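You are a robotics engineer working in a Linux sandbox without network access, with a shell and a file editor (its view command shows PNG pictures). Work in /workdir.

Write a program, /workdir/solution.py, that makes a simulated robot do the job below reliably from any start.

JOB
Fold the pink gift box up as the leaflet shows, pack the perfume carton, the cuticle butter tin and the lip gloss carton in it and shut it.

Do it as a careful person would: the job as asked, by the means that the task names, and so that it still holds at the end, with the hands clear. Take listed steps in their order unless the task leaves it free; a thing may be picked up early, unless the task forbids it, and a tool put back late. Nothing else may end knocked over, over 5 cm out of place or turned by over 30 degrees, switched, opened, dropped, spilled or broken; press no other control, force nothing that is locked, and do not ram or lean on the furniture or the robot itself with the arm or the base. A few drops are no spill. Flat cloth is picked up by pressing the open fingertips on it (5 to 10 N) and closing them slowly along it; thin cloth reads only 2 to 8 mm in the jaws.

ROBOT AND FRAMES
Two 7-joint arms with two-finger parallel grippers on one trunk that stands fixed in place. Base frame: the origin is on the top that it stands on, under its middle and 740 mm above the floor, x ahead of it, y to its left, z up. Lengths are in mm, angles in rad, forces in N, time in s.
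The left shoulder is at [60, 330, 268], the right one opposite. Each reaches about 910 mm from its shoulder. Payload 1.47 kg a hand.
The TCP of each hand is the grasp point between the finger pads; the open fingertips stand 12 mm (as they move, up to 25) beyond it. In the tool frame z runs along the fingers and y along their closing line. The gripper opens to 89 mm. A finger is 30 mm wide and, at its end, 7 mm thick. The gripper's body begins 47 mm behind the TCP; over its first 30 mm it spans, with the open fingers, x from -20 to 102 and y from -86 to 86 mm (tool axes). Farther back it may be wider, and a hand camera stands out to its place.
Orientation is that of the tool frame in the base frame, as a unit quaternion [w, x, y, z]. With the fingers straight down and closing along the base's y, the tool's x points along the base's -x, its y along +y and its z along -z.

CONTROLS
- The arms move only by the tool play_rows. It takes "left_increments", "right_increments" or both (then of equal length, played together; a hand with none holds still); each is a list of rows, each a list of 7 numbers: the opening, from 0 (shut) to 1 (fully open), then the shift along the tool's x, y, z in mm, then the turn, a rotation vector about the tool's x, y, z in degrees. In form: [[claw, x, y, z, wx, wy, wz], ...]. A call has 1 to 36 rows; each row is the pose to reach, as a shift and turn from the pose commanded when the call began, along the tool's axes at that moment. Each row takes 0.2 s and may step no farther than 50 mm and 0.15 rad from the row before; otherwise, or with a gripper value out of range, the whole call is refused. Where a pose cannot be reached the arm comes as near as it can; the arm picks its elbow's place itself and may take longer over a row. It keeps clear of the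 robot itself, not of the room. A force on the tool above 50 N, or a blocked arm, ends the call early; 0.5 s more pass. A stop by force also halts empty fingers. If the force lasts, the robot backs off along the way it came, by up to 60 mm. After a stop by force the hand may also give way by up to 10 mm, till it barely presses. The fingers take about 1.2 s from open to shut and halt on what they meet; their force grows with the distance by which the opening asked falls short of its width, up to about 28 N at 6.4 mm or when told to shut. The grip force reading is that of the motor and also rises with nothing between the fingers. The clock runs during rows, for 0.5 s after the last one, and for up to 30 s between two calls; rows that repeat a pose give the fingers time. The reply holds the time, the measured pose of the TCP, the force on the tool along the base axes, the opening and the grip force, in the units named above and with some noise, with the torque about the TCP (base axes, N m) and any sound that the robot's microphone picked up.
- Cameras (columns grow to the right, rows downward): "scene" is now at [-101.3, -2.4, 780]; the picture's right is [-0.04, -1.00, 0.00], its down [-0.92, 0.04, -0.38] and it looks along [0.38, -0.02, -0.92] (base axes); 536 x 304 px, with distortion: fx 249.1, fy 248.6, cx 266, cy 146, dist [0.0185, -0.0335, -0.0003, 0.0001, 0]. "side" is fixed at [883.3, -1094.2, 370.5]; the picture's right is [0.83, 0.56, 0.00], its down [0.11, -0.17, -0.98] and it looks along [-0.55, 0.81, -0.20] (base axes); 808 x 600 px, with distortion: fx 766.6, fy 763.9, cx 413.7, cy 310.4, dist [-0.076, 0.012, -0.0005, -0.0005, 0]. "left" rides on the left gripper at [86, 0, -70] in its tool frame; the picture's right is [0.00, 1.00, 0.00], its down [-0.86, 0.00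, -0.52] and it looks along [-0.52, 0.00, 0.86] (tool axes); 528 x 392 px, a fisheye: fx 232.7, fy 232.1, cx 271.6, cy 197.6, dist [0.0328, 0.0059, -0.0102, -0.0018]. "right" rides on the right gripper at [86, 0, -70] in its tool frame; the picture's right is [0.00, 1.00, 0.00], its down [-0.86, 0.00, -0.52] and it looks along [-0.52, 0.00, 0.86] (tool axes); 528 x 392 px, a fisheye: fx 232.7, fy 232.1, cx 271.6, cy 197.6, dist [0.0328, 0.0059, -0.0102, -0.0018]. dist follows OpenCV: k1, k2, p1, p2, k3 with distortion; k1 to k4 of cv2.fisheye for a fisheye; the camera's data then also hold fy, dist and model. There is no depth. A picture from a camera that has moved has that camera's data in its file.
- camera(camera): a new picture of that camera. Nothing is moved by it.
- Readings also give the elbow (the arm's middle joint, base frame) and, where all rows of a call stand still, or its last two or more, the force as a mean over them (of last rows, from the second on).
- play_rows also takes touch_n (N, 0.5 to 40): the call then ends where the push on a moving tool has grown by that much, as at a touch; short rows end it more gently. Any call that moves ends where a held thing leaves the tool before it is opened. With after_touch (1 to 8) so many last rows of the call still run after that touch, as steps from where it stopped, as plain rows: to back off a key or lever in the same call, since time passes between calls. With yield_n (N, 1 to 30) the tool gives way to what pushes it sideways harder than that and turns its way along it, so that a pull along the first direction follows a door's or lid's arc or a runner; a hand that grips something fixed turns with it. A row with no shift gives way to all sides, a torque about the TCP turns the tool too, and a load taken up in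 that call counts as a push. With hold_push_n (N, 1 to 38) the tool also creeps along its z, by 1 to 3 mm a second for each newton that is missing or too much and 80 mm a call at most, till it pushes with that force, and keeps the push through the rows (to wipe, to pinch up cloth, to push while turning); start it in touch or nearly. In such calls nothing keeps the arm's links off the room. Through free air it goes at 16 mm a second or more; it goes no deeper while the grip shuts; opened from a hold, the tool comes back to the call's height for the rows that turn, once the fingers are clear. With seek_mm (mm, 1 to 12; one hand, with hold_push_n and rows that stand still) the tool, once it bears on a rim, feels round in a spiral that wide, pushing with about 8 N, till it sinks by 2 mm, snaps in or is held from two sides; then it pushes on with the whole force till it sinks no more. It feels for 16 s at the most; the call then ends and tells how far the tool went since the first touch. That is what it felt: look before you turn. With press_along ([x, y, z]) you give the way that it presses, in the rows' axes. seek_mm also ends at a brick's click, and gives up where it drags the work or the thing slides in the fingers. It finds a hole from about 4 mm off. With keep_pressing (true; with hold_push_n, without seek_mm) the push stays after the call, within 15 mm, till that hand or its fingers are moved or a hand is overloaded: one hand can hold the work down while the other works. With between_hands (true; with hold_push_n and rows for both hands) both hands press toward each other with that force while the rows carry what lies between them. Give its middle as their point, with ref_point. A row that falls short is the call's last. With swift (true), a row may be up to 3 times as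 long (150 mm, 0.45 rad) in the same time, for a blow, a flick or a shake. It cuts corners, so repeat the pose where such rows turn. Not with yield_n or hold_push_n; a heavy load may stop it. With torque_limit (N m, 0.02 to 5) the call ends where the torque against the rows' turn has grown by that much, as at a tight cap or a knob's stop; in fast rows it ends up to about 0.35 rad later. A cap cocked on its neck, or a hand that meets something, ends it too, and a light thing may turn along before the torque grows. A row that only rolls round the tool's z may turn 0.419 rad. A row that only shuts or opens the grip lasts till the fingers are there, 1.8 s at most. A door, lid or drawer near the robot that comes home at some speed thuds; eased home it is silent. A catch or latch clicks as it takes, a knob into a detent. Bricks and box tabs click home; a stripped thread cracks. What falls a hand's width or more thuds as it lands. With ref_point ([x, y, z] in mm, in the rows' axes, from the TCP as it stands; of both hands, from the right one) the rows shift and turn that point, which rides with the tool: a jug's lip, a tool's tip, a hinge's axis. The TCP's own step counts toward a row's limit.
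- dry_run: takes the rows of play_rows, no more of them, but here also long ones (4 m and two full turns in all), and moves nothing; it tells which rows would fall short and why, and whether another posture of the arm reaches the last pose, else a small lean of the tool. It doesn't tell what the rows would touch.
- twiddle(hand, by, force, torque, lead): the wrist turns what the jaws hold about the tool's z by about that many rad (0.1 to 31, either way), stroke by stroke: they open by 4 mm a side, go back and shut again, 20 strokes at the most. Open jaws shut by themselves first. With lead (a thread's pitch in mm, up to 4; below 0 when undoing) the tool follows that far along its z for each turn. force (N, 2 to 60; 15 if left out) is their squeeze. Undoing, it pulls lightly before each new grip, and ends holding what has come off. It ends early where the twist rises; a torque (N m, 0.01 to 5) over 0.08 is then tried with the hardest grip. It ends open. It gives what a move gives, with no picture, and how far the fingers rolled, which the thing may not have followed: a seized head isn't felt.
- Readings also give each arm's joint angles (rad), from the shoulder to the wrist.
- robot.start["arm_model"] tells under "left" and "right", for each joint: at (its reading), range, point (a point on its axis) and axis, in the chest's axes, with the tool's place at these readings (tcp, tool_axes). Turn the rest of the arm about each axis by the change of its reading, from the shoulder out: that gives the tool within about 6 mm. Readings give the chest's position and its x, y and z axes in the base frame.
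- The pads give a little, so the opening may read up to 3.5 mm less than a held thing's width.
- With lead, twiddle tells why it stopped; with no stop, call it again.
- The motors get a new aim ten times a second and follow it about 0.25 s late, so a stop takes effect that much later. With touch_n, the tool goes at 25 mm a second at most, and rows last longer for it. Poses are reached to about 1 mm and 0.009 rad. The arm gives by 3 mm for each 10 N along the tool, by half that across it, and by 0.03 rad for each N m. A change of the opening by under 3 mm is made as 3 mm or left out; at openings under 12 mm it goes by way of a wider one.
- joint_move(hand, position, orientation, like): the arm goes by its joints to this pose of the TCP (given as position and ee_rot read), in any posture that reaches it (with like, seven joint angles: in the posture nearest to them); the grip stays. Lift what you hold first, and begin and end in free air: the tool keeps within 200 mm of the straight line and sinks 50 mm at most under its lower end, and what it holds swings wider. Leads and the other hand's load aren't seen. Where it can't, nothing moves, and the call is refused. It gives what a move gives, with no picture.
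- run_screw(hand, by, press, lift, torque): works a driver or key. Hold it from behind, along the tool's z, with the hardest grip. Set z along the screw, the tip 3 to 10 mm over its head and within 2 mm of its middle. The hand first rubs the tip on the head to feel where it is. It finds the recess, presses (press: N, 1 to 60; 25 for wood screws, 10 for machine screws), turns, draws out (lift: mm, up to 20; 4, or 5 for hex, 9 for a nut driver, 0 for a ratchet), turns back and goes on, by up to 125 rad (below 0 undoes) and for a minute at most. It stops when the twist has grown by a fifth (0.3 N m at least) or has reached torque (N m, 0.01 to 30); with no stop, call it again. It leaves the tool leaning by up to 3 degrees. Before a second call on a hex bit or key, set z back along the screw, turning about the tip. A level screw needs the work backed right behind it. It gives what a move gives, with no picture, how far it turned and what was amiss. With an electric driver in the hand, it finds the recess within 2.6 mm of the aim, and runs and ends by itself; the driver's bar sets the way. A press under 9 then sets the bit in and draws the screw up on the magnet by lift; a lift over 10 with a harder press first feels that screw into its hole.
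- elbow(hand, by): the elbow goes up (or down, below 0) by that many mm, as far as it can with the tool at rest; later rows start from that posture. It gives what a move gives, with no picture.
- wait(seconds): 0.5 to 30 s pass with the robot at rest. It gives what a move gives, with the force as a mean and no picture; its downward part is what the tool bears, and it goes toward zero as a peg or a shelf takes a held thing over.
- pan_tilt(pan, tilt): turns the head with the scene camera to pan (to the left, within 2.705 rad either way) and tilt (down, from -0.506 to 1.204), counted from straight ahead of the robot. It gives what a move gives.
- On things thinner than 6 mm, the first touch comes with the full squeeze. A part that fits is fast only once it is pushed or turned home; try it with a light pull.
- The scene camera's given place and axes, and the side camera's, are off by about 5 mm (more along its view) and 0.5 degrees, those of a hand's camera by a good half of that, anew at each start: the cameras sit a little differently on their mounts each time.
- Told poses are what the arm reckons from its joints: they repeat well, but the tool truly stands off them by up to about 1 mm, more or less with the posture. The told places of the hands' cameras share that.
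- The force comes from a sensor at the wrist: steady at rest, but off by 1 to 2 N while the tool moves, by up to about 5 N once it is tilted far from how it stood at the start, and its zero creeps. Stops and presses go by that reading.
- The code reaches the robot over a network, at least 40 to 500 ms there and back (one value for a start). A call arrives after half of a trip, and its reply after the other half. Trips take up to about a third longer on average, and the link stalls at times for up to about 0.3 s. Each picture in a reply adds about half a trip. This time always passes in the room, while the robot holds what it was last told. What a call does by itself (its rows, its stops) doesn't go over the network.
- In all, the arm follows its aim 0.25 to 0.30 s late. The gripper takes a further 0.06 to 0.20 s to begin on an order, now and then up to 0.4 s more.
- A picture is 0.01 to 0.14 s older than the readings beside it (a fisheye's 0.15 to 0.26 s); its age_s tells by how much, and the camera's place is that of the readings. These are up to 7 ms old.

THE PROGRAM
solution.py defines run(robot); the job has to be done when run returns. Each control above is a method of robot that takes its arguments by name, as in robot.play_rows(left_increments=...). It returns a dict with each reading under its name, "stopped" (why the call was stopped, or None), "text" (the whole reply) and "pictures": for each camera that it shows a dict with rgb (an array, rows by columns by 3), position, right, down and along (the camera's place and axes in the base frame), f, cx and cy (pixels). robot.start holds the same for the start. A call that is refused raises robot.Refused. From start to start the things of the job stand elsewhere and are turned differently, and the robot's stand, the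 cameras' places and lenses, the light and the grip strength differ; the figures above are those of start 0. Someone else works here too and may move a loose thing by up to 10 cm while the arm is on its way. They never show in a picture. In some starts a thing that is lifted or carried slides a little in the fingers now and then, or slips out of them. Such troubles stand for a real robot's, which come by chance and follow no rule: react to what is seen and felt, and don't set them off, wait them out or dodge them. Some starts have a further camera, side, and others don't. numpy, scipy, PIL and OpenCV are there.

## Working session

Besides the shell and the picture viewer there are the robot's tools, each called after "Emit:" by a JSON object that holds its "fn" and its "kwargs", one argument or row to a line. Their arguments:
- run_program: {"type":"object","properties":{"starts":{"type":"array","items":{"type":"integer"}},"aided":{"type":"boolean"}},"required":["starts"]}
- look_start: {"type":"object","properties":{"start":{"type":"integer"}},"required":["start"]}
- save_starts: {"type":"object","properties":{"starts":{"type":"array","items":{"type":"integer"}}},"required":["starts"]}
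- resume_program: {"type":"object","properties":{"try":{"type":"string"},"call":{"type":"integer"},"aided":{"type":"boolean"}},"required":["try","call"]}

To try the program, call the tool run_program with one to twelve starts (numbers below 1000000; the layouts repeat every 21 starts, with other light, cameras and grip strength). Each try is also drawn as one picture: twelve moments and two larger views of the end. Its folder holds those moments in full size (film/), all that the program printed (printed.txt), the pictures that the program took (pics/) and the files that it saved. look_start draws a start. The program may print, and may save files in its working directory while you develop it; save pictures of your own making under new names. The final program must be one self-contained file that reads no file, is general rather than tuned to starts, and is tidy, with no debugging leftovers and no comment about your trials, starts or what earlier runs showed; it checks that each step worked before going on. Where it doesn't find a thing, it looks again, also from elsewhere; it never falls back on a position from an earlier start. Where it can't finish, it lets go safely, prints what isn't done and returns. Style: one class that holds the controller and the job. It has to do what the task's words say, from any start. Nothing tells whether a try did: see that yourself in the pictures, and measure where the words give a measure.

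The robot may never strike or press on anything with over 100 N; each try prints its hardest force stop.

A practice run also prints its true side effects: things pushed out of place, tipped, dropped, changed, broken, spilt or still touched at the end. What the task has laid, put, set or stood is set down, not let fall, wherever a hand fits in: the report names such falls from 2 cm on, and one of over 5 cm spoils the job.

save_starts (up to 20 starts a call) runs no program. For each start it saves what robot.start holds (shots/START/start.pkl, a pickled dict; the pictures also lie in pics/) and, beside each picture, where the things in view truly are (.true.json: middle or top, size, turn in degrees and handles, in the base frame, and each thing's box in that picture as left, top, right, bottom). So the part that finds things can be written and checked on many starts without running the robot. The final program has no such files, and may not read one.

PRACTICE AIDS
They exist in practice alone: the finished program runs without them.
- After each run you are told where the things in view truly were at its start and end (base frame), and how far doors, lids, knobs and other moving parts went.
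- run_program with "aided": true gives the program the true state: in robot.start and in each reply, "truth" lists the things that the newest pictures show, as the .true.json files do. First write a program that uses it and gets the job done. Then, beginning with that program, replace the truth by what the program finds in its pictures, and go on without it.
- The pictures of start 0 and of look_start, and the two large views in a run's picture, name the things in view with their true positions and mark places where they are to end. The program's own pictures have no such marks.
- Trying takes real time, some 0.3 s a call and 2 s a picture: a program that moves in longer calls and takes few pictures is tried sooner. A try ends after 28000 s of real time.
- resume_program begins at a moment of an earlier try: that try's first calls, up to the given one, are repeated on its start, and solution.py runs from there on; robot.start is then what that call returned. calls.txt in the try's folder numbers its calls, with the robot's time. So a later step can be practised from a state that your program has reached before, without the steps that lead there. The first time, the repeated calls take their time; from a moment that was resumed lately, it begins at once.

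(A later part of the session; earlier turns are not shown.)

```bash
cd /workdir && cat src/c_plan.py
```

```text
    # ---- Planning

    @staticmethod
    def posture(hand, pose):
        """Balls (x, y, z, radius) round an arm with its elbow up, the wrist's roll, and how strained it is."""
        p, R, shoulder = pose.p, pose.R, SHOULDER[hand]
        along = R[..., 2]
        hub = p - along * WRIST_BACK
        level = unit(np.cross(along, np.cross(Z, hub - shoulder)))
        aside = level
        for _ in range(8):
            wrist = hub - aside * WRIST_ASIDE
            distance = np.linalg.norm(wrist - shoulder, axis=-1, keepdims=True)
            line = (wrist - shoulder) / distance
            left = unit(np.cross(Z, line))
            ahead = np.clip((distance ** 2 + UPPER_ARM ** 2 - FOREARM ** 2) / (2 * distance), -UPPER_ARM, UPPER_ARM)
            elbow = shoulder + line * ahead + np.cross(line, left) * np.sqrt(UPPER_ARM ** 2 - ahead ** 2)
            fore = unit(wrist - elbow)
            bend = fore - along * dot(fore, along)[..., None]
            aside = unit(aside + unit(bend + .12 * level) * np.sign(dot(bend, level) + .12)[..., None])
        pivot, upper = np.cross(aside, along), unit(elbow - shoulder)
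        roll = np.degrees(np.arctan2(dot(np.cross(aside, R[..., 0]), -along), dot(aside, R[..., 0])))
        distance = distance[..., 0]
        strain = (shortfall(-distance, -600, 25) + shortfall(distance, 190, 20) + shortfall(-abs(roll), -140, 12)
                  + shortfall(dot(pivot, left), .6, .25) + shortfall(dot(bend, level), .3, .25)
                  + shortfall(np.linalg.norm((wrist - shoulder)[..., :2], axis=-1), 150, 25)
                  + shortfall(-abs(heading(line)), -135, 15))
        half = pose.o / 2
        tool = [(0, s * y, z, r) for s in (1, -1) for y, z, r in
                ((half + 4, 10, 16), (half + 6, -16, 19), (28 + .7 * half, -52, 25), (17, -82, 38), (17, -125, 40))]
        tool = np.array(tool + [(-42, 0, -101, 26), (92, 0, -82, 26), (55, 0, -125, 18),
                                (0, 0, -170, 44), (0, 0, -212, 45), (0, 0, -250, 45)], float)
        outside, inside = np.sign(shoulder[1]) * left, -np.sign(shoulder[1]) * pivot
        sway = .2 * abs(dot(elbow - shoulder, np.cross(left, Z)) - 52)[..., None]
        links = [(wrist, 46), ((wrist + hub) / 2, 44), (wrist + 60 * inside, 42), (wrist - 70 * fore + 55 * inside, 40)]
        links += [(elbow + fore * d, 48) for d in (80, 145, 210, 280)]
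        links += [(elbow, 65), (elbow + (80 + sway) * outside, 45), (elbow + (65 + sway) * outside + 70 * fore, 45)]
        links += [(shoulder + upper * d, 55) for d in (110, 175, 240)]
        links += [(shoulder - 80 * outside, 50), (shoulder - 65 * outside + 80 * upper, 46)]
        links += [(0 * p + shoulder - Z * d, 58) for d in (0, 70, 140, 210)]
        centres = np.concatenate([p[..., None, :] + tool[:, :3] @ np.swapaxes(R, -1, -2),
                                  np.stack([centre for centre, _ in links], -2)], -2)
        radii = np.r_[tool[:, 3], [radius for _, radius in links]]
        return np.concatenate([centres, np.broadcast_to(radii[:, None], centres.shape[:-1] + (1,))], -1), roll, strain

    @staticmethod
    def gap(a, b):
        """Least distance between two sets of balls."""
        ca, cb = a[..., :3], b[..., :3]
        squared = dot(ca, ca)[..., None] + dot(cb, cb)[..., None, :] - 2 * ca @ np.swapaxes(cb, -1, -2)
        return (np.sqrt(np.maximum(squared, 0)) - a[..., 3:] - b[..., None, :, 3]).min((-1, -2))

    @staticmethod
    def local(points, place):
        """Points of the base frame in the frame of a thing at (x, y, yaw)."""
        return (points - [place[0], place[1], 0]) @ turn(Z, place[2])

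    def margins(self, points):
        """How far points are from the table's front edge, and from its other edges, where walls may stand."""
        place, (length, depth) = self.table
        q = self.local(points, place)
        return q[..., 1] + depth / 2, np.minimum(length / 2 - abs(q[..., 0]), depth / 2 - q[..., 1])

    def off_leaflet(self, points):
        width, depth, height = LEAFLET
        q = self.local(points, self.leaflet)
        slope = unit([0, depth, height])
        up = np.clip(q @ slope, 0, np.hypot(depth, height))
        nearest = np.clip(q[..., :1], -width / 2, width / 2) * X + up[..., None] * slope
        under = (q @ np.cross(X, slope) < 0) & (q[..., 1] < depth + 60)
        return np.where(under, abs(q[..., 0]) - width / 2, np.linalg.norm(q - nearest, axis=-1))

    def off_tray(self, points):
        beyond = abs(self.local(points, self.tray)) - [TRAY[0] / 2, TRAY[1] / 2, 24]
        return np.linalg.norm(np.maximum(beyond, 0), axis=-1) + np.minimum(beyond[..., :2].max(-1), 0) * (
            beyond[..., 2] < 0)

    def arm_cost(self, hand, pose, tray=True):
        """Cost of the strain on an arm and of its nearness to the room, and the balls round it."""
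        balls, _, strain = self.posture(hand, pose)
        centres, radii = balls[..., :-4, :3], balls[..., :-4, 3]
        cost = (strain + risk((self.margins(centres)[1] - radii).min(-1) + 15, 25)
                + risk((self.off_leaflet(centres) - radii)[..., :-3].min(-1), 30)
                + risk(self.gap(balls[..., :-4, :], POST), 25)
                + risk(self.gap(balls[..., :16, :], balls[..., -7:, :]), 25)
                + risk(self.gap(balls[..., :20, :], COLUMN[OTHER[hand]]), 30) + shortfall(pose.p[..., 0], 120, 110))
        if tray and self.tray is not None:
            cost = cost + shortfall((self.off_tray(centres) - radii).min(-1), 15, 8)
        return cost, balls

    def box_cost(self, points, places):
        """Cost of having the box, with these points, at these places."""
        world, feet = spread(points, places), grid((-75, 75), (-40, 40))
        standing = world[..., points[:, 2] > 8, :]
        cost = (shortfall(np.minimum(*self.margins(spread(feet, places))).min(-1), 22, 8)
                + shortfall(self.margins(world)[1].min(-1), 15, 10)
                + shortfall(self.off_leaflet(world).min(-1), 25, 12))
        if self.tray is not None:
            cost = cost + shortfall(self.off_tray(world).min(-1), 22, 10)
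        if standing.size:
            balls = np.concatenate([standing, 0 * standing[..., :1]], -1)
            cost = cost + shortfall(self.gap(balls, np.vstack([POST[:7], COLUMN['left'][:3], COLUMN['right'][:3]])), 15, 15)
        return cost

    @staticmethod
    def stack(poses):
        return Pose(np.array([pose.p for pose in poses]), np.array([pose.R for pose in poses]),
                    max(pose.o for pose in poses))

    def route(self, hand, target, other=None):
        """The safest of some ways that rise, swing round the arm's own axis and come down, and its cost.

        `other` is the pose of the other hand, if that counts as being in the way.
        """
        start, shoulder = self.goal[hand], SHOULDER[hand]
        ends = []
        for pose in (start, target):
            axis = np.cross(-Z, pose.R[:, 2])
            tilt = unit(axis) * np.arctan2(np.linalg.norm(axis), -pose.R[2, 2])
            bearing = heading(pose.p - shoulder)
            roll = wrap(heading(Rotation.from_rotvec(-tilt).apply(pose.R[:, 0])) - bearing)
            ends.append(np.array([np.linalg.norm((pose.p - shoulder)[:2]), bearing, roll, *tilt]))
        joint = np.degrees(self.reading[hand + '_joint angles'][6]) * (1 if hand == 'left' else -1)
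        ends[0][2] += 360 * round((joint - ends[0][2]) / 360)
        ends[1][2] += 360 * round((self.posture(hand, target)[1] - ends[1][2]) / 360)
        card = None if self.place is None else spread(box_points(self.folds), self.place)
        other = other and self.posture(OTHER[hand], other)[0]
        best = (None, np.inf)
        for height, radius in itertools.product((0, 140, 220, 290, 360), (None, 220, 300, 420)):
            low, high = max(start.p[2], height), max(target.p[2], height)
            swing = []
            for part in np.linspace(0, 1, 11):
                out, bearing, roll, *tilt = ends[0] + (ends[1] - ends[0]) * part
                out += (radius - out) * min(1, 4 * part, 4 - 4 * part) if radius else 0
                swing.append(Pose(shoulder * [1, 1, 0] + [out * cos(bearing), out * sin(bearing), low + (high - low) * part],
                                  Rotation.from_rotvec(tilt).as_matrix() @ aim((cos(bearing + roll), sin(bearing + roll))),
                                  target.o if part or hand in self.busy else start.o))
            way = [start, swing[0]._replace(p=(start.p + swing[0].p) / 2), *swing,
                   target._replace(p=(target.p + swing[-1].p) / 2), target]
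            cost, balls = self.arm_cost(hand, self.stack(way))
            cost[3:-3] += shortfall((balls[3:-3, :16, 2] - balls[3:-3, :16, 3]).min(-1), 45, 10)
            if card is not None:
                cost[3:-3] += shortfall(self.gap(balls[3:-3, :-4], np.c_[card, np.full(len(card), 10)]), 25, 10)
            if other is not None:
                cost = cost + risk(self.gap(balls, other) - 20, 25)
            cost = np.maximum(cost - np.maximum(*(cost[k] * np.linspace(1 + k, -k, len(cost)) for k in (0, -1))), 0)
            cost = cost.max() + cost.mean() + height / 4000 + .05 * bool(radius)
            if cost < best[1]:
                best = (way[1:], cost)
        return best

    def stand_aside(self, hand, poses, shun=None):
        """Park a hand where it is clear of the room, of the other arm at these poses and of a spot to `shun`."""
        other = self.posture(OTHER[hand], self.stack(poses))[0].reshape(-1, 4)
        spots = [Pose(SHOULDER[hand] * [1, 1, 0] + [out * cos(bearing), out * sin(bearing), z],
                      aim((cos(bearing), sin(bearing))), self.goal[hand].o)
                 for bearing in range(-105, 106, 15) for out in (280, 350, 420) for z in (290, 360)]
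        cost, balls = self.arm_cost(hand, self.stack(spots))
        cost = cost + shortfall(self.gap(balls, other), 90, 40)
        cost = cost + np.linalg.norm(self.stack(spots).p - self.goal[hand].p, axis=-1) / 2000
        if shun is not None:
            cost = cost + shortfall(np.linalg.norm(self.stack(spots).p - shun, axis=-1), 250, 100)
        routes = [(*self.route(hand, spots[k], self.measured(OTHER[hand])), cost[k]) for k in np.argsort(cost)[:4]]
        self.fly(hand, *min(routes, key=lambda route: route[1] + route[2])[:2])

    def rate(self, ways, shapes, places, limit=np.inf):
        """Cost of a step with the box at each of these places, up to a limit, and the way and hand that work best.

        A way has the poses of the hand that works and of the one that holds (or None), in the box frame. `shapes`
        are crease angles that the box goes through.
        """
        if len(places) > 4000:
            parts = [self.rate(ways, shapes, part, limit) for part in np.array_split(places, 2)]
            return np.r_[parts[0][0], parts[1][0]], parts[0][1] + parts[1][1]
        base = self.box_cost(np.vstack([box_points({**self.folds, **shape}) for shape in ({}, *shapes)]), places)
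        base += 3 * nearness(places, self.shunned, 45, 20)
        options = list(itertools.product(ways, HANDS))
        costs, choices = np.full(len(places), float(limit)), np.zeros(len(places), int)
        for number, (way, hand) in enumerate(options):
            cost, work = base + way.get('extra', {}).get(hand, 0), way['work']
            jobs = [(OTHER[hand], way['hold'])] if way.get('hold') else []
            jobs += [(hand, work[k]) for k in sorted(set(np.linspace(0, len(work) - 1, 6).round().astype(int)))]
            low = [pose.p + pose.R[:, 2] * 20 for _, pose in jobs if pose.p[2] < 45]
            if low:
                cost += shortfall(np.minimum(*self.margins(spread(np.array(low), places))).min(-1), 15, 8)
            alive, worst, holder = np.arange(len(places)), np.zeros(len(places)), None
            for mover, pose in jobs:
                live = (cost + worst)[alive] < costs[alive]
                alive, holder = alive[live], None if holder is None else holder[live]
                extra, balls = self.arm_cost(mover, placed(pose, places[alive]))
                if mover != hand:
                    holder = balls
                    cost[alive] += extra
                    continue
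                if holder is not None:
                    extra += risk(np.minimum(self.gap(balls[:, 13:], holder), self.gap(balls, holder[:, 13:])) - 20, 20)
                worst[alive] = np.maximum(worst[alive], extra)
            alive = alive[(cost + worst)[alive] < costs[alive]]
            costs[alive], choices[alive] = (cost + worst)[alive], number
        return costs, [options[number] for number in choices]

    def stroke_cost(self, hand, poses):
        wound = abs(np.diff(self.posture(hand, poses)[1])).max() > 150
        return self.arm_cost(hand, poses)[0].max() + 50 * wound

    def carry_plan(self, ways, shapes, limit):
        """The move that takes the box by its front wall to where a step costs least, if that is under the limit."""
        near, points, best = np.arange(-24, 25, 8), box_points(self.folds), None
        places = np.vstack([PLACES[(np.minimum(*self.margins(PLACES * [1, 1, 0])) > 60) & (PLACES[:, 0] > 50)],
                            *(self.place + grid(near, near, yaw) for yaw in (-8, 0, 8))])
        changes = np.c_[places[:, :2] - self.place[:2], wrap(places[:, 2] - self.place[2])]
        costs = (self.rate(ways, shapes, places, min(limit, 8))[0] + np.linalg.norm(changes[:, :2], axis=1) / 600
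                 + abs(changes[:, 2]) / 200)
        limit = min(limit, 8)
        holds = [tip_at((u, -54, 34), aim(camera), 34.) for u in (-45, 45) for camera in (X, -X)]
        parts = np.linspace(0, 1, 11)[:, None]
        bows = np.array([(0, 0, 0)] + [(size * cos(a), size * sin(a), 0) for size in (50, 110) for a in range(0, 360, 60)])
        for cost, change in ((costs[k], changes[k]) for k in np.argsort(costs)[:150] if costs[k] < limit):
            paths = self.place + change * parts + bows[:, None] * np.sin(np.pi * parts)
            danger = self.box_cost(points, paths)
            danger = np.maximum(danger - np.maximum(danger[:, :1], danger[:, -1:]), 0).max(1) + np.linalg.norm(bows, axis=1) / 500
            for k, hand, hold in itertools.product(np.argsort(danger)[:3], HANDS, holds):
                if cost + danger[k] < limit:
                    total = cost + danger[k] + self.stroke_cost(hand, placed(hold, paths[k]))
                    if total < limit:
                        limit, best = total, functools.partial(self.carry, hand, hold, paths[k])
        return best

    def slide_plan(self, ways, shapes):
        """Work out what a step costs from anywhere if the flat blank is first dragged and twisted stroke by stroke.

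        Returns a function that gives the next stroke, if the cost from there on is under a limit.
        """
        def read(table, places):
            table = table.reshape(*LATTICE, -1)
            at = (places - PLACES[0]) / STEPS
            return map_coordinates(np.dstack([table, table[..., :1]]), [at[..., 0], at[..., 1], at[..., 2] % table.shape[2]],
                                   order=1, cval=CEILING)

        def efforts(places, spots, shift, twist, danger):
            stops = np.array([slid(places, spots[0], shift * part, twist * part) for part in (0, 1 / 3, 2 / 3, 1)])
            hold = [read(table, spread(spots, stops[[0, -1]])).max(0).min(-1) for table in holds]
            return stops[-1], .15 + danger(stops[1:]).max(0) * .6 + np.minimum(*hold) / 2
        points, floor, holds, visited = box_points(self.folds), PLACES[PLACES[:, 2] == 0], [], []
        for hand in HANDS:
            outward = turn(Z, heading(floor - SHOULDER[hand]) + np.array([[-50], [0], [50]])) @ aim(X)
            cost = self.arm_cost(hand, Pose(floor + 0 * outward[..., 0] + Z * 15, outward, OPEN))[0].mean(0)
            holds.append(np.minimum(cost + shortfall(np.minimum(*self.margins(floor)), 65, 15), CEILING))
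        dangers = np.minimum(np.hstack([self.box_cost(points, part) for part in np.array_split(PLACES, 12)]), CEILING)
        ahead, free = self.rate(ways, shapes, PLACES, 5)[0], dangers < CEILING
        ahead[ahead == 5] = CEILING
        strokes = [(DRAG_SPOTS, size * np.array([cos(a), sin(a), 0]), 0)
                   for size in (20, 55, 100) for a in np.arange(0, 360, 45 if size < 30 else 22.5)]
        strokes += [(spot[None], np.zeros(3), twist) for spot in TWIST_SPOTS for twist in (-45, -30, -15, 15, 30, 45)]
        links = [efforts(PLACES[free], *stroke, functools.partial(read, dangers)) for stroke in strokes]
        for ends, cost in links * 7:
            ahead[free] = np.minimum(ahead[free], cost + read(ahead, ends))
        strokes += [(DRAG_SPOTS, shift, 0) for shift in grid(*[np.arange(-35, 36, 10)] * 2)]
        strokes += [(spot[None], np.zeros(3), twist) for spot in TWIST_SPOTS for twist in (-37, -22, -8, 8, 22, 37)]

        def next_stroke(limit):
            visited.append(self.place)
            ends, costs = map(np.array, zip(*(efforts(self.place, *stroke, functools.partial(self.box_cost, points))
                                              for stroke in strokes)))
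            costs += np.minimum(read(ahead, ends), self.rate(ways, shapes, ends, CEILING)[0])
            costs += .4 * nearness(ends, visited, 22, 8)
            self.note('plan', 'slide', float(costs.min()), self.place)
            return functools.partial(self.drag, *strokes[costs.argmin()]) if costs.min() < limit else None
        return next_stroke
```

```bash
cd /workdir && cat src/d_see.py
```

```text
    # ---- Seeing

    def mounted(self, view, mounts):
        """A view with its camera shifted and turned on its mount."""
        axes = np.column_stack([view[key] for key in ('right', 'down', 'along')])
        shift, swing = mounts.reshape(-1, 2, 3)[CAMERAS.index(view['name'])]
        return {**view, 'position': view['told'] + axes @ shift,
                'axes': axes @ Rotation.from_rotvec(np.radians(swing)).as_matrix()}

    def blinds(self, camera, poses):
        """Balls round the parts of the robot that may hide things from a camera."""
        arms = [self.posture(hand, pose)[0][16 * (hand == camera):] for hand, pose in poses.items()]
        return np.vstack([POST[:None if camera in HANDS else 9], *arms])

    def view(self, camera, picture=None):
        picture = picture or self.call('camera', camera=camera)['pictures'][camera]
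        balls = self.blinds(camera, {hand: self.measured(hand) for hand in HANDS})
        return self.mounted({**picture, 'name': camera, 'told': np.array(picture['position']),
                             'maps': colours(picture['rgb']), 'balls': balls}, self.mounts)

    @staticmethod
    def slopes(shape, frames, state):
        """How a shape's rims move with each number of its state."""
        here = rim(shape, frames(state))
        return np.array([(rim(shape, frames(state + .1 * step)) - here) * 10 for step in np.eye(len(state))])

    @staticmethod
    def sight_lines(view, shape, frames, slopes):
        """The points of an outline that a camera has in sight, the way across it at each, how far they move that
        way with the shape's state and the cameras' mounts, and the size of a pixel there."""
        on, points, across = contour(shape, frames, view['position'])
        seen = in_sight(view, points)
        points, across, rays = points[seen], across[seen], points[seen] - view['position']
        mounts = np.zeros((len(points), len(CAMERAS), 6))
        mounts[:, CAMERAS.index(view['name'])] = -np.c_[across @ view['axes'], np.radians(np.cross(rays, across)) @ view['axes']]
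        rates = np.c_[dot(slopes[:, on][:, seen], across).T, mounts.reshape(len(points), 6 * len(CAMERAS))]
        return points, across, rates, np.linalg.norm(rays, axis=1) / view['f']

    def fit(self, views, shape, frames, colour, state, doubt, expected=None):
        """Adjust the state of a shape until its outline lies on the edges of a colour in the pictures.

        `expected` and `doubt` are the mean and the spread of what was known before.
        """
        count = len(state)
        expected = np.r_[state if expected is None else expected, self.mounts]
        state = np.r_[state, self.mounts]
        known = np.linalg.inv(block_diag(np.diag(np.square(doubt)), self.mount_doubt))
        for span in (16, 12, 8, 6, 4, 4, 4):
            now, slopes = frames(state[:count]), self.slopes(shape, frames, state[:count])
            rows = []
            for view in (self.mounted(view, state[count:]) for view in views):
                points, across, rates, pixel = self.sight_lines(view, shape, now, slopes)
                offsets, clear = find_edges(view, colour, points, across, span) if len(points) else (pixel, pixel)
                rows.append(np.c_[rates, offsets * pixel, clear, np.hypot(pixel * max(span / 3, EDGE_NOISE), MODEL_NOISE)])
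            latest, rows = len(rows[-1]), np.vstack(rows)
            rates, (offsets, clear, noise), step = rows[:, :-3], rows[:, -3:].T, np.zeros(len(state))
            for scale in (3, 2, 1.3, 1, 1):
                weights = clear / (1 + ((offsets - rates @ step) / scale / noise) ** 2) ** 2 / noise ** 2
                covariance = np.linalg.inv(known + rates.T * weights @ rates)
                step = covariance @ (rates.T @ (weights * offsets) + known @ (expected - state))
            state = state + step
        found = (clear > .5) & (abs(offsets - rates @ step) < noise)
        return Fit(state[:count], state[count:], covariance, found.sum() / (len(found) + 4),
                   found[len(found) - latest:].sum() / (latest + 4), len(found))

    def viewpoints(self, hand, centre):
        """Poses of a hand, beginning with the one that it has, from which its camera may see a spot on the table."""
        poses = [self.goal[hand]]
        for bearing, (out, height, lean), roll in itertools.product(
                range(0, 360, 30), ((50, 200, 0), (70, 320, 0), (170, 270, 10), (260, 230, 25), (150, 430, 0), (280, 400, 15)),
                (-70, 0, 70)):
            away = np.array([cos(bearing), sin(bearing), 0])
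            R = aim((cos(bearing + roll), sin(bearing + roll)), away * lean)
            poses.append(Pose(centre * [1, 1, 0] + away * out + Z * height - R @ self.lenses[hand]['position'], R, poses[0].o))
        return poses

    def best_view(self, shape, frames, state, covariance, wanted, taken):
        """Go where a hand's camera best brings the doubt about a shape down to what is wanted, and take a picture."""
        now, slopes, known = frames(state), self.slopes(shape, frames, state), np.linalg.inv(covariance)
        card = spread(box_points(self.folds), self.place)
        options = []
        for hand in set(HANDS) - self.busy:
            poses, lens = self.viewpoints(hand, rim(shape, now).mean(0)), self.lenses[hand]
            stack = self.stack(poses)
            costs, balls = self.arm_cost(hand, stack)
            costs += shortfall(self.gap(balls[:, :-4], np.c_[card, np.full(len(card), 10)]), 45, 15)
            costs += .3 + np.linalg.norm(stack.p - stack.p[0], axis=1) / 800 + (1 - stack.R[:, :, 0] @ stack.R[0, :, 0]) / 8
            costs[0] = 0
            for k in np.argsort(costs)[:90]:
                eye = poses[k].p + poses[k].R @ lens['position']
                if costs[k] > 3 or any(view['name'] == hand and np.linalg.norm(view['told'] - eye) < 70 for view in taken):
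                    continue
                view = {**lens, 'position': eye, 'axes': poses[k].R @ lens['axes'],
                        'balls': self.blinds(hand, {hand: poses[k], OTHER[hand]: self.goal[OTHER[hand]]})}
                *_, rates, pixel = self.sight_lines(view, shape, now, slopes)
                after = np.linalg.inv(known + rates.T * (.5 / np.hypot(pixel * EDGE_NOISE, MODEL_NOISE) ** 2) @ rates)
                excess = np.log(np.maximum(np.sqrt(np.diag(after)) / wanted, .8) / .8).sum()
                options.append((excess + .5 * costs[k], k, hand, poses[k]))
        for _, k, hand, pose in sorted(options, key=lambda option: option[:3])[:4]:
            with contextlib.suppress(Blocked):
                if k:
                    self.travel(hand, pose)
                return self.view(hand)
        return self.view('scene')

    def scan_creases(self, views, state, expected, doubt):
        """Try all angles for the creases in much doubt, and keep those at which the box covers the most pink."""
        sights, centre = [], rim(BLANK, box_frames(state)).mean(0)
        for view in views:
            ahead = unit(centre - view['position'])
            right = unit(np.cross(ahead, view['axes'][:, 1]))
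            points = centre + grid(*[np.sinh(np.linspace(-1.5, 1.5, 70)) * 170] * 2) @ [right, np.cross(ahead, right), Z]
            points = points[in_sight(view, points)]
            if len(points):
                score = (2 * ramp(view['maps']['pink'], .25, .55) - 1) * view['maps']['lit']
                sights.append((view['position'], points - view['position'], sample(score, project(view, points[None]))[0]))

        def merit(trial):
            frames = box_frames(trial)
            return (sum(score[covers(BLANK, frames, eye, rays)].sum() for eye, rays, score in sights)
                    - 6 * np.log1p(((trial - expected) / doubt) ** 2).sum())
        loose = [k for k in range(3, len(state)) if doubt[k] >= 8]
        for k in loose * min(len(loose), 2):
            angles = np.r_[state[k], expected[k], np.arange(-32, 113, 8)]
            state = max((np.where(np.arange(len(state)) == k, angle, state) for angle in angles), key=merit)
        return state

    def box_state(self):
        return np.r_[self.place, [self.folds[name] for name in CREASES]]

    def expect(self, changes):
        """Note the angle to which each of some creases is being brought, and by how much it may miss that."""
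        for name, (angle, doubt) in changes.items():
            self.folds[name] = self.folds[name] if angle is None else angle
            self.doubts[name] = max(doubt, self.doubts.get(name, 0))

    def look(self, within=.7, calibrate=False):
        """Find the box's place and the creases that are in doubt, from as many viewpoints as that takes.

        While the blank is flat, its pictures also tell how the cameras sit on their mounts.
        """
        expected = state = self.box_state()
        doubt = np.r_[30, 30, 15, [self.doubts.get(name, 1.5 if abs(self.folds[name]) > 3 else .2) for name in CREASES]]
        wanted = np.r_[within, within, within / 2, np.where(doubt[3:] > 4, 1.5, np.inf),
                       np.tile([.7, .7, .7, .15, .15, .15], 2) if calibrate else [np.inf] * 12, [np.inf] * 6]
        covariance, views = block_diag(np.diag(doubt ** 2), self.mount_doubt), []

        def attempt(pictures, anew):
            place = self.search_box(pictures, state, 150, state[2] + np.arange(-48, 49, 6))[0] if anew else state[:3]
            mean = np.r_[place, expected[3:]]
            start = self.scan_creases(pictures, np.r_[place, state[3:]], mean, doubt)
            return pictures, self.fit(pictures, BLANK, box_frames, 'pink', start, doubt, mean)
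        for _ in range(8):
            views.append(self.best_view(BLANK, box_frames, state, covariance, wanted, views))
            fits = [attempt(views, False)]
            if fits[0][1].latest < .6:  # The box may have been moved, even since the picture before.
                fits += [attempt(views[first:], True) for first in {0, len(views) - 1}]
            kept, fit = max(fits, key=lambda option: option[1].latest + .15 * (len(option[0]) == len(views)))
            self.note('view', views[-1]['name'], fit)
            if fit.share > .45:
                gain = np.log(np.maximum(np.diag(covariance) / wanted ** 2, 1)
                              / np.maximum(np.diag(fit.covariance) / wanted ** 2, 1)).sum()
                views, state, covariance = kept, fit.state, fit.covariance
                self.place = state[:3]
                settled = (np.diag(covariance) < wanted ** 2).all() and len(views) > (doubt[3:].max() >= 8)
                if fit.latest > .5 and (settled or gain < .5 and len(views) > 2):
                    break
        if fit.share <= .45:
            raise Failed('the box cannot be made out')
        self.note('looked', views, expected, doubt, fit)
        self.folds.update(zip(CREASES, state[3:]))
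        self.doubts = {}
        if abs(state[3:]).max() < 1:
            self.mounts, self.mount_doubt = fit.mounts, covariance[len(state):, len(state):]

    def find_table(self, views):
        """The table's top is the rectangle that holds the most wood and the least of the room. The blank lies in front."""
        line = np.arange(-1100, 1101, 10.)
        plane = grid(line, line)
        total, count = np.zeros((2, len(plane)))
        for view in views:
            seen, pixels = in_sight(view, plane), project(view, plane).reshape(len(line), -1, 2)
            top = np.maximum(view['maps']['wood'], ramp(view['maps']['pink'], .4, .7))
            total += seen * (sample(top, pixels).ravel() - .5)
            count += seen
        scores = (total / np.maximum(count, 1) - .03).reshape(len(line), -1).astype(np.float32)
        best = (-np.inf,)
        for yaw in np.arange(0, 90, .75):
            turned = (plane @ turn(Z, yaw).T - line[0])[:, 1::-1].reshape(len(line), -1, 2) / 10
            best = max(best, (*max_rectangle(sample(scores, turned)), yaw))
        x0, x1, y0, y1 = np.array(best[1:5]) * 10 + line[0] - 5
        centre = turn(Z, best[5]) @ [(x0 + x1) / 2, (y0 + y1) / 2, 0]
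        place = np.array([*centre[:2], best[5] + 90 * (y1 - y0 > x1 - x0)])
        place[2] += 180 * (self.local(self.place * [1, 1, 0], place)[1] > 0)
        self.table = (place, sorted((x1 - x0, y1 - y0))[::-1])

    def find_leaflet(self, views):
        """The leaflet is a leaning board with pink drawings on white that faces the table's front."""
        width, depth, height = LEAFLET
        slope, length = np.degrees(np.arctan2(height, depth)), np.hypot(depth, height)
        place, size = self.table

        def drawings(maps):
            ink = ramp(maps['pink'], .3, .7)
            return np.minimum(blur(ink, 5), blur((1 - ink) * (1 - maps['wood']) * maps['lit'], 5)) * 4 - maps['wood']
        board = grid(np.linspace(-.47, .47, 12) * width, np.linspace(.04, .8, 8) * length) @ turn(X, slope).T
        around = np.vstack([grid(np.linspace(-.5, .5, 12) * width, [-12]),
                            grid([-width / 2 - 15, width / 2 + 15], np.linspace(0, 200, 6)) @ turn(X, slope).T])
        yaws = place[2] + np.arange(-30, 31, 3)
        found, score = search(views, [(board, drawings, 1), (around, lambda maps: maps['wood'], .4)], place, size[0] / 2, yaws, 10)
        shape = solid([np.array(rectangle(width, length)) + [0, length / 2]], 1, 12)
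        self.leaflet = self.fit(views, shape, lying(0, slope), 'grey', found, (12, 12, 3)).state
        return score

    def find_tray(self, views):
        """The tray is a grey oblong on the wood, with teal and purple on it."""
        def colourful(maps):
            return blur(ramp(np.maximum(maps['cuticle butter tin'], maps['lip gloss carton']), .4, .8), 2)
        length, width = TRAY
        face = grid(np.linspace(-.45, .45, 8) * length, np.linspace(-.43, .43, 4) * width, 8)
        around = solid([rectangle(length + 28, width + 28)], 0, 25).points
        marks = [(face, lambda maps: -maps['wood'] - ramp(maps['pink'], .4, .7) * ramp(maps['lip gloss carton'], .4, .2), 2),
                 (around, lambda maps: maps['wood'], 1), (grid(np.linspace(-.42, .42, 15) * length, [0], 20), colourful, 1)]
        found, score = search(views, marks, self.table[0], self.table[1][0] / 2 + 60, np.arange(0, 180, 6), 8)
        shape = solid([rectangle(length, width, 16)], 10, 10)
        self.tray = self.fit(views, shape, lying(), 'grey', found, (10, 10, 5)).state
        return score

    def find_room(self, views):
        """Find the table, the leaflet and the tray. Returns how well the last two were seen."""
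        self.find_table([view for view in views if view['name'] == 'scene'])
        return self.find_leaflet(views), self.find_tray(views)

    def search_box(self, views, centre, distance, yaws):
        def pink(maps):
            return ramp(maps['pink'], .25, .55) - maps['wood']
        frames = box_frames(np.r_[0, 0, 0, [self.folds[name] for name in CREASES]])
        within = rim(BLANK._replace(points=BLANK.points - 8 * BLANK.outs), frames)[::2]
        around = rim(BLANK._replace(points=BLANK.points + 10 * BLANK.outs), frames)
        around = around[(around[:, 2] < 9) & ~covers(BLANK, frames, Z * 1e4, around - Z * 1e4)][::2]
        marks = [(within, pink, 1), (around, lambda maps: -pink(maps), len(around) / len(within))]
        return search(views, marks[:1 + (len(around) > 0)], centre, distance, yaws, 8)

    def survey(self):
        """Find the table, the leaflet, the tray and the blank. If one is not seen, the arms move and look again."""
        views = [self.view(camera, self.reading['pictures'][camera]) for camera in CAMERAS]
        for attempt in range(4):
            for pan in np.radians([-140, -70, 0, 70, 140]):
                self.call('pan_tilt', pan=pan, tilt=1.2)
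                views.append(self.view('scene'))
            self.place, score = self.search_box(views, (100, 0), 560, np.arange(0, 360, 6))
            scores = [score, *self.find_room(views)]
            self.note('survey', scores, views)
            if np.all(np.greater(scores, (.55, .25, .45))):
                break
            for hand in HANDS:
                self.stand_aside(hand, [self.measured(OTHER[hand])], shun=self.goal[hand].p)
                views.append(self.view(hand))
        else:
            raise Failed('the blank, the leaflet or the tray of presents cannot be found')
        self.place = self.fit(views, BLANK, box_frames, 'pink', self.box_state(), [20, 20, 8] + [.1] * len(CREASES)).state[:3]
        self.call('pan_tilt', pan=float(np.radians(heading(self.place - [-160, 0, 0]))), tilt=1.1)
        self.look(calibrate=True)
        self.find_room([self.mounted(view, self.mounts) for view in views])
```

```bash
cd /workdir && cat src/a_bb_vision.py; cat aid.py; cat solution.py; cat lg.sh
```

```text
def ramp(value, low, high):
    return np.clip((value - low) / (high - low), 0, 1)


def blur(image, width):
    return cv2.GaussianBlur(image, (0, 0), width)


def colours(rgb):
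    """Maps that are about 1 where a picture shows a thing's colour, and about 0 round it.

    Tints are measured from those of the wood and of the grey things in the same picture, whatever the light.
    """
    r, g, b = np.moveaxis(np.log(blur(rgb.astype(np.float32), .7) + 4), -1, 0)
    pink, yellow = .92 * r - 1.3 * g + .38 * b, .38 * r + .54 * g - .92 * b
    bright = g > min(3.7, np.median(g))
    wooden = bright & (yellow > np.percentile(yellow[bright], 82))
    pink, light = pink - np.median(pink[wooden]), g - np.median(g[wooden])
    yellow = yellow - np.percentile(yellow[bright & (abs(pink) < .07)], 8)
    lit, plain = ramp(light, -1.9, -1.5), ramp(abs(pink), .16, .08)
    maps = {
        'lit': lit,
        'pink': pink / .25 * lit,
        'wood': ramp(yellow + 2.5 * np.minimum(pink, 0), .08, .2) * plain * lit,
        'grey': 1 - yellow / .25,
        'perfume carton': np.minimum(light - yellow + .7, 1.2) * plain,
        'cuticle butter tin': -pink / .6 * lit,
        'lip gloss carton': np.minimum(-yellow / .35, pink / .4) * lit,
    }
    return {name: image.astype(np.float32) for name, image in maps.items()}


def project(view, points):
    """Pixels at which a camera sees points of the base frame. Those out of its sight come to lie off the picture."""
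    x, y, z = np.moveaxis((points - view['position']) @ view['axes'], -1, 0)
    aside, k = np.hypot(x, y) + 1e-9, view['dist']
    angle = np.arctan2(aside, z)
    if view['model'] == 'fisheye':
        radius = angle * np.polyval([k[3], k[2], k[1], k[0], 1], angle ** 2)
    else:
        radius = np.tan(np.minimum(angle, 1))
        radius = radius * np.polyval([k[4], k[1], k[0], 1], radius ** 2)
    pixels = np.stack([view['cx'] + view['f'] * radius * x / aside, view['cy'] + view['fy'] * radius * y / aside], -1)
    return np.where((angle < (1.04 if view['model'] == 'fisheye' else .92))[..., None], pixels, -9)


def sample(image, pixels):
    """Values of an image at a table of pixels; zero off the picture."""
    return cv2.remap(image, pixels.astype(np.float32), None, cv2.INTER_LINEAR)


def rectangle(length, width, corner=0.):
    """Outline of a rectangle with round corners."""
    return [(np.sign(cos(quarter)) * (length / 2 - corner) + corner * cos(quarter + by),
             np.sign(sin(quarter)) * (width / 2 - corner) + corner * sin(quarter + by))
            for quarter in (45, 135, 225, 315) for by in ((-45, -22.5, 0, 22.5, 45) if corner else (0,))]


def grid(xs, ys, z=0.):
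    return np.array([(x, y, z) for x in xs for y in ys], float)


def solid(outlines, thickness, spacing):
    """Plates with these outlines: points along their rims, the way out at each, and the plate that each is on."""
    rims = []
    for plate, outline in enumerate(outlines):
        corners = np.c_[outline, np.full(len(outline), thickness / 2)]
        for start, end in zip(corners, np.roll(corners, -1, 0)):
            out = unit(np.cross(end - start, Z))
            count = round(np.linalg.norm(end - start) / spacing)
            rims += [(start + (end - start) * (k + .5) / count, out * np.sign(out @ (start - corners.mean(0))), plate)
                     for k in range(count)]
    return Solid(thickness, *map(np.array, zip(*rims)))


def rim(shape, frames):
    R, t = frames
    return np.einsum('nij,nj->ni', R[shape.plates], shape.points) + t[shape.plates]


def covers(shape, frames, eye, rays):
    """Which rays from `eye` meet a shape."""
    met = np.zeros(len(rays), bool)
    for plate, (R, t) in enumerate(zip(*frames)):
        start, ways = (eye - t) @ R, rays @ R + 1e-9
        far = (shape.thickness / 2 - start[2]) / ways[:, 2]
        own = shape.plates == plate
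        beyond = (start + ways * far[:, None]) @ shape.outs[own].T - dot(shape.points[own], shape.outs[own])
        met |= (far > 0) & (beyond.max(1) < .5)
    return met


def contour(shape, frames, eye):
    """The outline of a shape's faces as seen from `eye`: which rim points are on it, where, and the way across it."""
    R, middle = frames[0][shape.plates], rim(shape, frames)
    out, up, rays = np.einsum('nij,nj->ni', R, shape.outs), R[:, :, 2], unit(middle - eye)
    facing = dot(rays, up)
    below = (facing > 0) != (dot(rays, out) < 0) * (shape.thickness > CARD)
    points = middle + up * np.where(below, -.5, .5)[:, None] * shape.thickness
    across = unit(np.cross(rays, np.cross(up, out)))
    across *= np.sign(dot(across, out))[:, None]
    on = abs(facing) > .12
    for far in (3, 8):
        on &= ~covers(shape, frames, eye, points + far * across - eye)
    return on, points[on], across[on]


def hidden(eye, points, balls):
    """Which points lie behind one of the balls."""
    rays, centres = points - eye, balls[:, :3] - eye
    along = unit(rays) @ centres.T
    return ((dot(centres, centres) - along ** 2 < balls[:, 3] ** 2) & (along > 0)
            & (along < np.linalg.norm(rays, axis=1)[:, None])).any(1)


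def in_sight(view, points):
    """Which points are in a camera's picture and not behind the robot."""
    column, row = project(view, points).T
    aside = abs(column - view['cx'])
    last = view['cy'] * 2 - 12 if view['name'] == 'scene' else np.where(aside > 175, 320, 222)
    return (row > 10) & (row < last) & (aside < view['cx'] - 20) & ~hidden(view['position'], points, view['balls'])


def find_edges(view, colour, points, across, span):
    """By how many pixels the edge of a colour lies out across an expected outline, and how clear it is."""
    steps, rows = np.arange(-span - 8, span + 9), np.arange(len(points))
    pixel = np.linalg.norm(points - view['position'], axis=1)[:, None, None] / view['f']
    pixels = project(view, points[:, None] + across[:, None] * pixel * steps[:, None])
    values, lit = (sample(view['maps'][name], pixels) for name in (colour, 'lit'))

    def mean(profile, first, last):
        return np.mean([profile[:, 8 + k:9 + k + 2 * span] for k in range(first, last + 1)], 0)
    within, without = mean(values, -4, -2), mean(values, 2, 4)
    slope = np.minimum(mean(values, -2, -1), 1.2) - mean(values, 1, 2)
    clear = np.minimum(np.minimum(within, 1) - without, 1) * (mean(lit, 4, 8) > .8) * (mean(lit, -7, -3) > .8)
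    best = (clear + .5 * slope - .25 * (steps[8:-8] / span) ** 2).argmax(1)
    share = (mean(values, -2, 2) - mean(values, 3, 4)) / np.maximum(mean(values, -4, -3) - mean(values, 3, 4), .2)
    return steps[best + 8] + np.clip(5 * share[rows, best] - 2.5, -1.5, 1.5), ramp(clear[rows, best], .25, .5)


def max_rectangle(scores):
    """Sum, first and last row and first and last column of the block of a table of scores that has the highest sum."""
    total = cv2.integral(scores.astype(np.float32))
    firsts, lasts = 5 * np.array(np.triu_indices(len(scores) // 5, 1))
    bands = total[:, lasts] - total[:, firsts]
    best = (bands - np.minimum.accumulate(bands)).max(0).argmax()
    first, last = firsts[best], lasts[best]
    for axis in (0, 1, 0, 1):
        across, line = (first, last), (total.T if axis else total)[:, [first, last]] @ [-1, 1]
        last = int((line - np.minimum.accumulate(line)).argmax())
        first = int(line[:last + 1].argmin())
    return line[last] - line[first], *across, first, last


def search(views, marks, centre, distance, yaws, cell):
    """Place within `distance` of `centre` at which a thing's marks agree best with the pictures, and how well.

    Each set of marks has points of the thing, a function that scores a picture's colours from -1 to 1, and a weight.
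    """
    cells = int(distance / cell)
    margin = int(max(np.linalg.norm(points[:, :2], axis=1).max() for points, *_ in marks) / cell) + 2
    line = np.arange(-cells - margin, cells + margin + 1) * cell
    plane = np.stack(np.meshgrid(line + centre[0], line + centre[1], 0., indexing='ij'), -1)[:, :, 0]
    totals = np.zeros((len(yaws), 2 * cells + 1, 2 * cells + 1), np.float32)
    for points, score, weight in marks:
        levels = np.round(points[:, 2] / cell) * cell
        images = [score(view['maps']) for view in views]
        for level in np.unique(levels):
            chosen = points[levels == level]
            seen = np.array([sample(image, project(view, plane + Z * chosen[:, 2].mean())) for view, image in zip(views, images)])
            mean = seen.sum(0) / np.maximum(np.minimum(2 * abs(seen), 1).sum(0), 1) * weight / len(points)
            for total, yaw in zip(totals, yaws):
                for i, j in np.round(spread(chosen, (0, 0, yaw))[:, :2] / cell).astype(int) + margin:
                    total += mean[i:i + 2 * cells + 1, j:j + 2 * cells + 1]
    k, i, j = np.unravel_index(totals.argmax(), totals.shape)
    return np.array([centre[0] + (i - cells) * cell, centre[1] + (j - cells) * cell, yaws[k]], float), totals.max()


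def box_frames(state):
    """Turns and shifts of all panels, for a state made of the box's place and its crease angles."""
    frames = panel_frames(dict(zip(CREASES, state[3:])))
    return (turn(Z, state[2]) @ np.array([frames[name][0] for name in PANELS]),
            spread(np.array([frames[name][1] for name in PANELS]), state[:3]))


def lying(height=0., slope=0.):
    """Function that gives the frame of a single plate for its place."""
    return lambda place: ((turn(Z, place[2]) @ turn(X, slope))[None], np.array([[place[0], place[1], height]]))


BLANK = solid([outline for *_, outline in PANELS.values()], CARD, 9)


import sys,pickle,time,traceback; sys.path.insert(0,'/workdir')
from job import *
import job
np.set_printoptions(precision=1,suppress=True,linewidth=220)
NAMES={'front wall':'front','back wall':'back','lid':'lid','tuck flap':'tuck'}
for sn,s in (('right',1),('left',-1)):
    for a,b in (('front ear','front ear'),('back ear','back ear'),('outer wall','outer'),('wall top','top'),('inner wall','inner'),('lid wing','wing')): NAMES[sn+' '+a]=(b,s)
def short(k): return k if isinstance(k,str) else ''.join(w[0] for w in k[0].split())+'+-'[k[1]<0]
ENV={9:(((21,71,46.7),(1220,800)),(-74,60,41)),2:(((333,-170,-90),(1220,800)),(395.7,-145.3,-94))}
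class Aided(Packer):
    """practice wrapper: logs the truth"""
    quiet=False
    def __init__(s,robot):
        s.t0=time.time(); s.full=open('full.txt','w'); pics=robot.start.setdefault('pictures',{})
        for h in HANDS:
            if h not in pics: pics[h]=pickle.load(open('/workdir/shots/0/start.pkl','rb'))['pictures'][h]
        super().__init__(robot); s.true={}; s.tf={}; s.fresh={}; s.log=[]; s.n=0; s.take(robot.start); s.sounds=[]; s.shown={}
    def take(s,rep):
        tr=rep.get('truth') or []
        if isinstance(tr,dict): tr=tr.get('things',[])
        s.fresh={}
        for t in tr:
            n=t['name'].replace('pink gift box ',''); s.true[n]=t
            if n in NAMES: s.tf[NAMES[n]]=s.fresh[NAMES[n]]=t['now']
    def call(s,control,**a):
        s.n+=1; rep=super().call(control,**a); s.take(rep)
        s.log.append({k:v for k,v in rep.items() if k not in('pictures','truth','arm_model')})
        for l in rep['text'].split('\n'):
            if not l.startswith(('t:','left_','right_','chest','head','left joints allow','right joints allow','stops so far')) and 'as much as was asked' not in l and l.strip() and control!='camera' and l!='stopped: None': 'hardest' in l or s.say('  !',l[:150],loud='held thing' not in l and 'hardest' not in l and 'stopped in' not in l)
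        return rep
    def tplace(s):
        b=s.true['pink gift box']; return np.array([*b['centre'][:2],b['yaw']],float)
    def tstate(s): return np.r_[s.tplace(),[s.tf.get(n,0) for n in CREASES]]
    def err(s,x,names=None):
        e=x-s.tstate(); b=s.local(np.r_[x[:2],0],s.tplace())
        return f'err u{b[0]:+.1f} v{b[1]:+.1f} y{wrap(e[2]):+.1f} '+' '.join(f'{short(n)}={t:.0f}{d:+.0f}' for k,(n,t,d) in enumerate(zip(CREASES,s.tstate()[3:],e[3:])) if abs(d)>2.5 or (names is not None and names[k]))
    def note(s,*a):
        if a[0]=='plan' and a[1]=='route' and a[3]<1.5: return
        if a[0]=='plan':
            if a[1]!='slide': s.say(*[round(x,1) if isinstance(x,float) else x for x in a[1:]],loud=a[1]=='route' and a[3]>4)
        elif a[0]=='survey': pickle.dump([{k:v for k,v in w.items() if k!='maps'} for w in a[2]],open('surveyviews.pkl','wb')); s.say('survey',np.array(a[1],float).round(2).tolist(),s.table[0],np.array(s.table[1]),s.leaflet,s.tray,s.place)
        elif a[0]=='step': s.say('STEP',a[1],loud=False); s.save(f'./at{s.n:04d}.pkl')
        elif a[0]=='view': s.say(' view',a[1],'%.2f %.2f'%(a[2].share,a[2].latest),a[2].count,s.err(a[2].state),loud=False)
        elif a[0]=='confirm': s.say(' confirm',a[1],'%.2f'%a[2].share,a[2].count,s.err(a[2].state),loud=a[2].share<.5)
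        elif a[0]=='looked':
            _,views,exp,doubt,fit=a; e=fit.state-s.tstate(); s.say('look',len(views),'%.2f'%fit.share,s.tplace(),s.err(fit.state,doubt[3:]>4),loud=abs(e[:2]).max()>3 or abs(e[3:]).max()>8)
            pickle.dump(dict(views=[{k:v for k,v in w.items() if k!='maps'} for w in views],expected=exp,doubt=doubt,truth=s.tstate(),mounts=s.mounts,mount_doubt=s.mount_doubt,n=s.n,table=s.table),open(f'look{s.n:04d}.pkl','wb'))
        else: s.say(*a,'|',' '.join(f'{short(k)}={v:.0f}' for k,v in s.fresh.items() if abs(v-s.shown.get(k,0))>.8),'|',*[f'{h[0]}{np.round(s.local(s.force(h)+[*s.place[:2],0],s.place))}' for h in HANDS],s.tplace(),loud=False); s.shown.update({k:v for k,v in s.fresh.items() if abs(v-s.shown.get(k,0))>.8})
    def say(s,*a,loud=True):
        print(f'#{s.n} [{time.time()-s.t0:.0f}/{time.process_time():.0f}]',*a,file=s.full,flush=True)
        if loud or not s.quiet: print(f'#{s.n}',*a)
    KEEP=('place','folds','table','leaflet','tray','goal','true','tf','n','mounts','mount_doubt','lenses','doubts','presents','packing_sides','packed','busy','locked','clicks')
    def save(s,name): pickle.dump({k:getattr(s,k) for k in s.KEEP if hasattr(s,k)},open(name if '/' in name else f'/workdir/v/{name}.pkl','wb'))
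    def restore(s,name):
        for k,v in pickle.load(open(name if '/' in name else f'/workdir/v/{name}.pkl','rb')).items(): setattr(s,k,v)
    def items(s): print('   items',*[f"{n[:4]} {s.local(np.array(s.true[n]['centre']),s.tplace())} yaw {wrap(s.true[n]['yaw']-s.tplace()[2]):.0f} tilt {s.true[n]['tilt']}" for n in PRESENTS if n in s.true])
def main(cls):
    def deco(f):
        def run(robot):
            d=cls(robot)
            try: f(d)
            except (Blocked,Failed) as e: print('BLOCKED',d.n,e,[np.round(d.reading[h+'_joint angles'],2).tolist() for h in HANDS]); print(''.join(traceback.format_exc().split('\n')[3:12:2])[:600])
            pickle.dump(d.log,open('log.pkl','wb'))
        return run
    return deco
def regoal(d):
    d.goal={h:d.measured(h)._replace(o=d.measured(h).o) for h in HANDS}
import sys; sys.path.insert(0,'/workdir')
from aid import *
@main(Aided)
def run(d):
    d.restore('/workdir/runs/063_start0/at0363.pkl'); regoal(d); d.n=381; d.place=np.array([220.8,20.8,180.2]); d.quiet=True
    d.look()
    d.roll_side(-1); d.look(); d.note('step','after')
    if d.locked:
        d.ensure('tip the lid back', lambda: d.folds['lid'] < -7, d.tip_lid_back)
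        d.ensure('bend a side flap', lambda: d.folds['inner',1] > 15, d.lift_side, 1)
        d.note('step','roll2'); d.roll_side(1); d.look(); d.note('step','after')
    import resource; print('rss',resource.getrusage(resource.RUSAGE_SELF).ru_maxrss//1024)
# lg.sh RUNDIR [from] [to]
awk -F'[# ]' -v a=${2:-0} -v b=${3:-99999} '$2>=a && $2<=b' $1/full.txt | grep -v " view \| confirm\|route\|square left\|square right" | sed 's/\[[0-9]*\/[0-9]*\] //; s/\. \+/ /g; s/\.\]/]/g; s/\[ \+/[/g; s/\(\.[0-9]\)[0-9]\+/\1/g' | cut -c1-${W:-150}
```

```bash
cd /workdir && W=150 sh lg.sh runs/067_start0 0 999 | tail -60; ls runs | tail -15
```

```text
#382 look 1 0.8 [219 20 -180] err u-1.8 v-0.5 y+0.2 fe+=82+3
#382 23.0 right [220.8  20.5 180.2] None
#397 look 1 0.8 [220 -158 105] err u+0.9 v-1.8 y+0.1 fe+=82+3
#397 0.1 right [221.5 -156.6  105.1] None
#407 square 5.8 [3.2  -2.1 -18.3] | fe+=91 be+=91 front=93 back=91 | l[7 -0 27] r[0 0 -1] [220 -159 105]
#409 raised | t-=18 i-=48 o-=90 w-=-1 fe-=90 be-=90 front=92 | l[6 0 25] r[-2 2 5] [220 -159 105]
#410 ridge [-84.7 -11 74.2] | t-=39 i-=47 | l[5 1 25] r[1 0 11] [221 -159 105]
#411 ridge [-83.9 -10.7  70.1] | t-=67 i-=36 o-=89 | l[5 1 25] r[-2 -0 13] [221 -159 105]
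#412 ridge [-79.8 -10.5  64.7] | t-=80 i-=46 | l[5 1 25] r[1 -2 10] [221 -159 105]
#413 ridge [-78 -9.5  61.8] | t-=86 | l[5 1 26] r[2 -2 6] [221 -159 105]
#415 off | i-=27 t-=52 | l[7 2 29] r[1 -0 -0] [220 -160 105]
#417 roll 0 | fe-=88 o-=49 be-=87 | l[6 2 29] r[0 -0 -0] [221 -160 105]
#418 roll 1 | o-=52 | l[6 2 27] r[0 -0 -0] [221 -160 105]
#419 roll 2 | o-=65 be-=88 | l[6 2 28] r[-0 -0 -1] [221 -160 105]
#420 roll 3 | o-=80 fe-=89 be-=89 | l[6 2 28] r[-1 0 -1] [221 -160 105]
#421 roll 4 | o+=1 o-=90 fe-=90 be-=90 | l[6 1 28] r[-5 1 0] [221 -160 105]
#422 roll 5 | o+=2 | l[6 0 28] r[-4 -1 -1] [221 -160 106]
#423 roll 6 | t-=66 i-=44 | l[6 0 26] r[-4 1 -1] [221 -160 106]
#424 roll 7 | t-=79 o+=0 i-=38 | l[4 1 26] r[-2 -0 2] [222 -160 106]
#425 roll 8 | t-=82 i-=47 | l[5 1 27] r[-4 0 4] [222 -160 106]
#426 roll 9 | t-=87 i-=50 | l[5 1 28] r[-5 0 5] [222 -160 106]
#427 roll 10 | t-=91 i-=52 | l[5 1 28] r[-4 -1 4] [222 -160 106]
#428 roll 11 | i-=58 t-=98 | l[5 1 28] r[-6 -1 5] [221 -160 106]
#429 roll 12 | i-=67 t-=95 o-=89 | l[5 1 28] r[-1 1 2] [221 -160 106]
#430 roll 13 | t-=84 i-=83 | l[4 1 27] r[1 2 1] [222 -161 106]
#431 shut 18.4 | t-=81 i-=87 | l[5 1 27] r[0 1 1] [222 -161 106]
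055_start9
056_start9
057_start9
058_start9
059_start9
060_start9
061_start2
062_start2
063_start0
063_start2
063_start9
064_start0
065_start0
066_start0
067_start0
```

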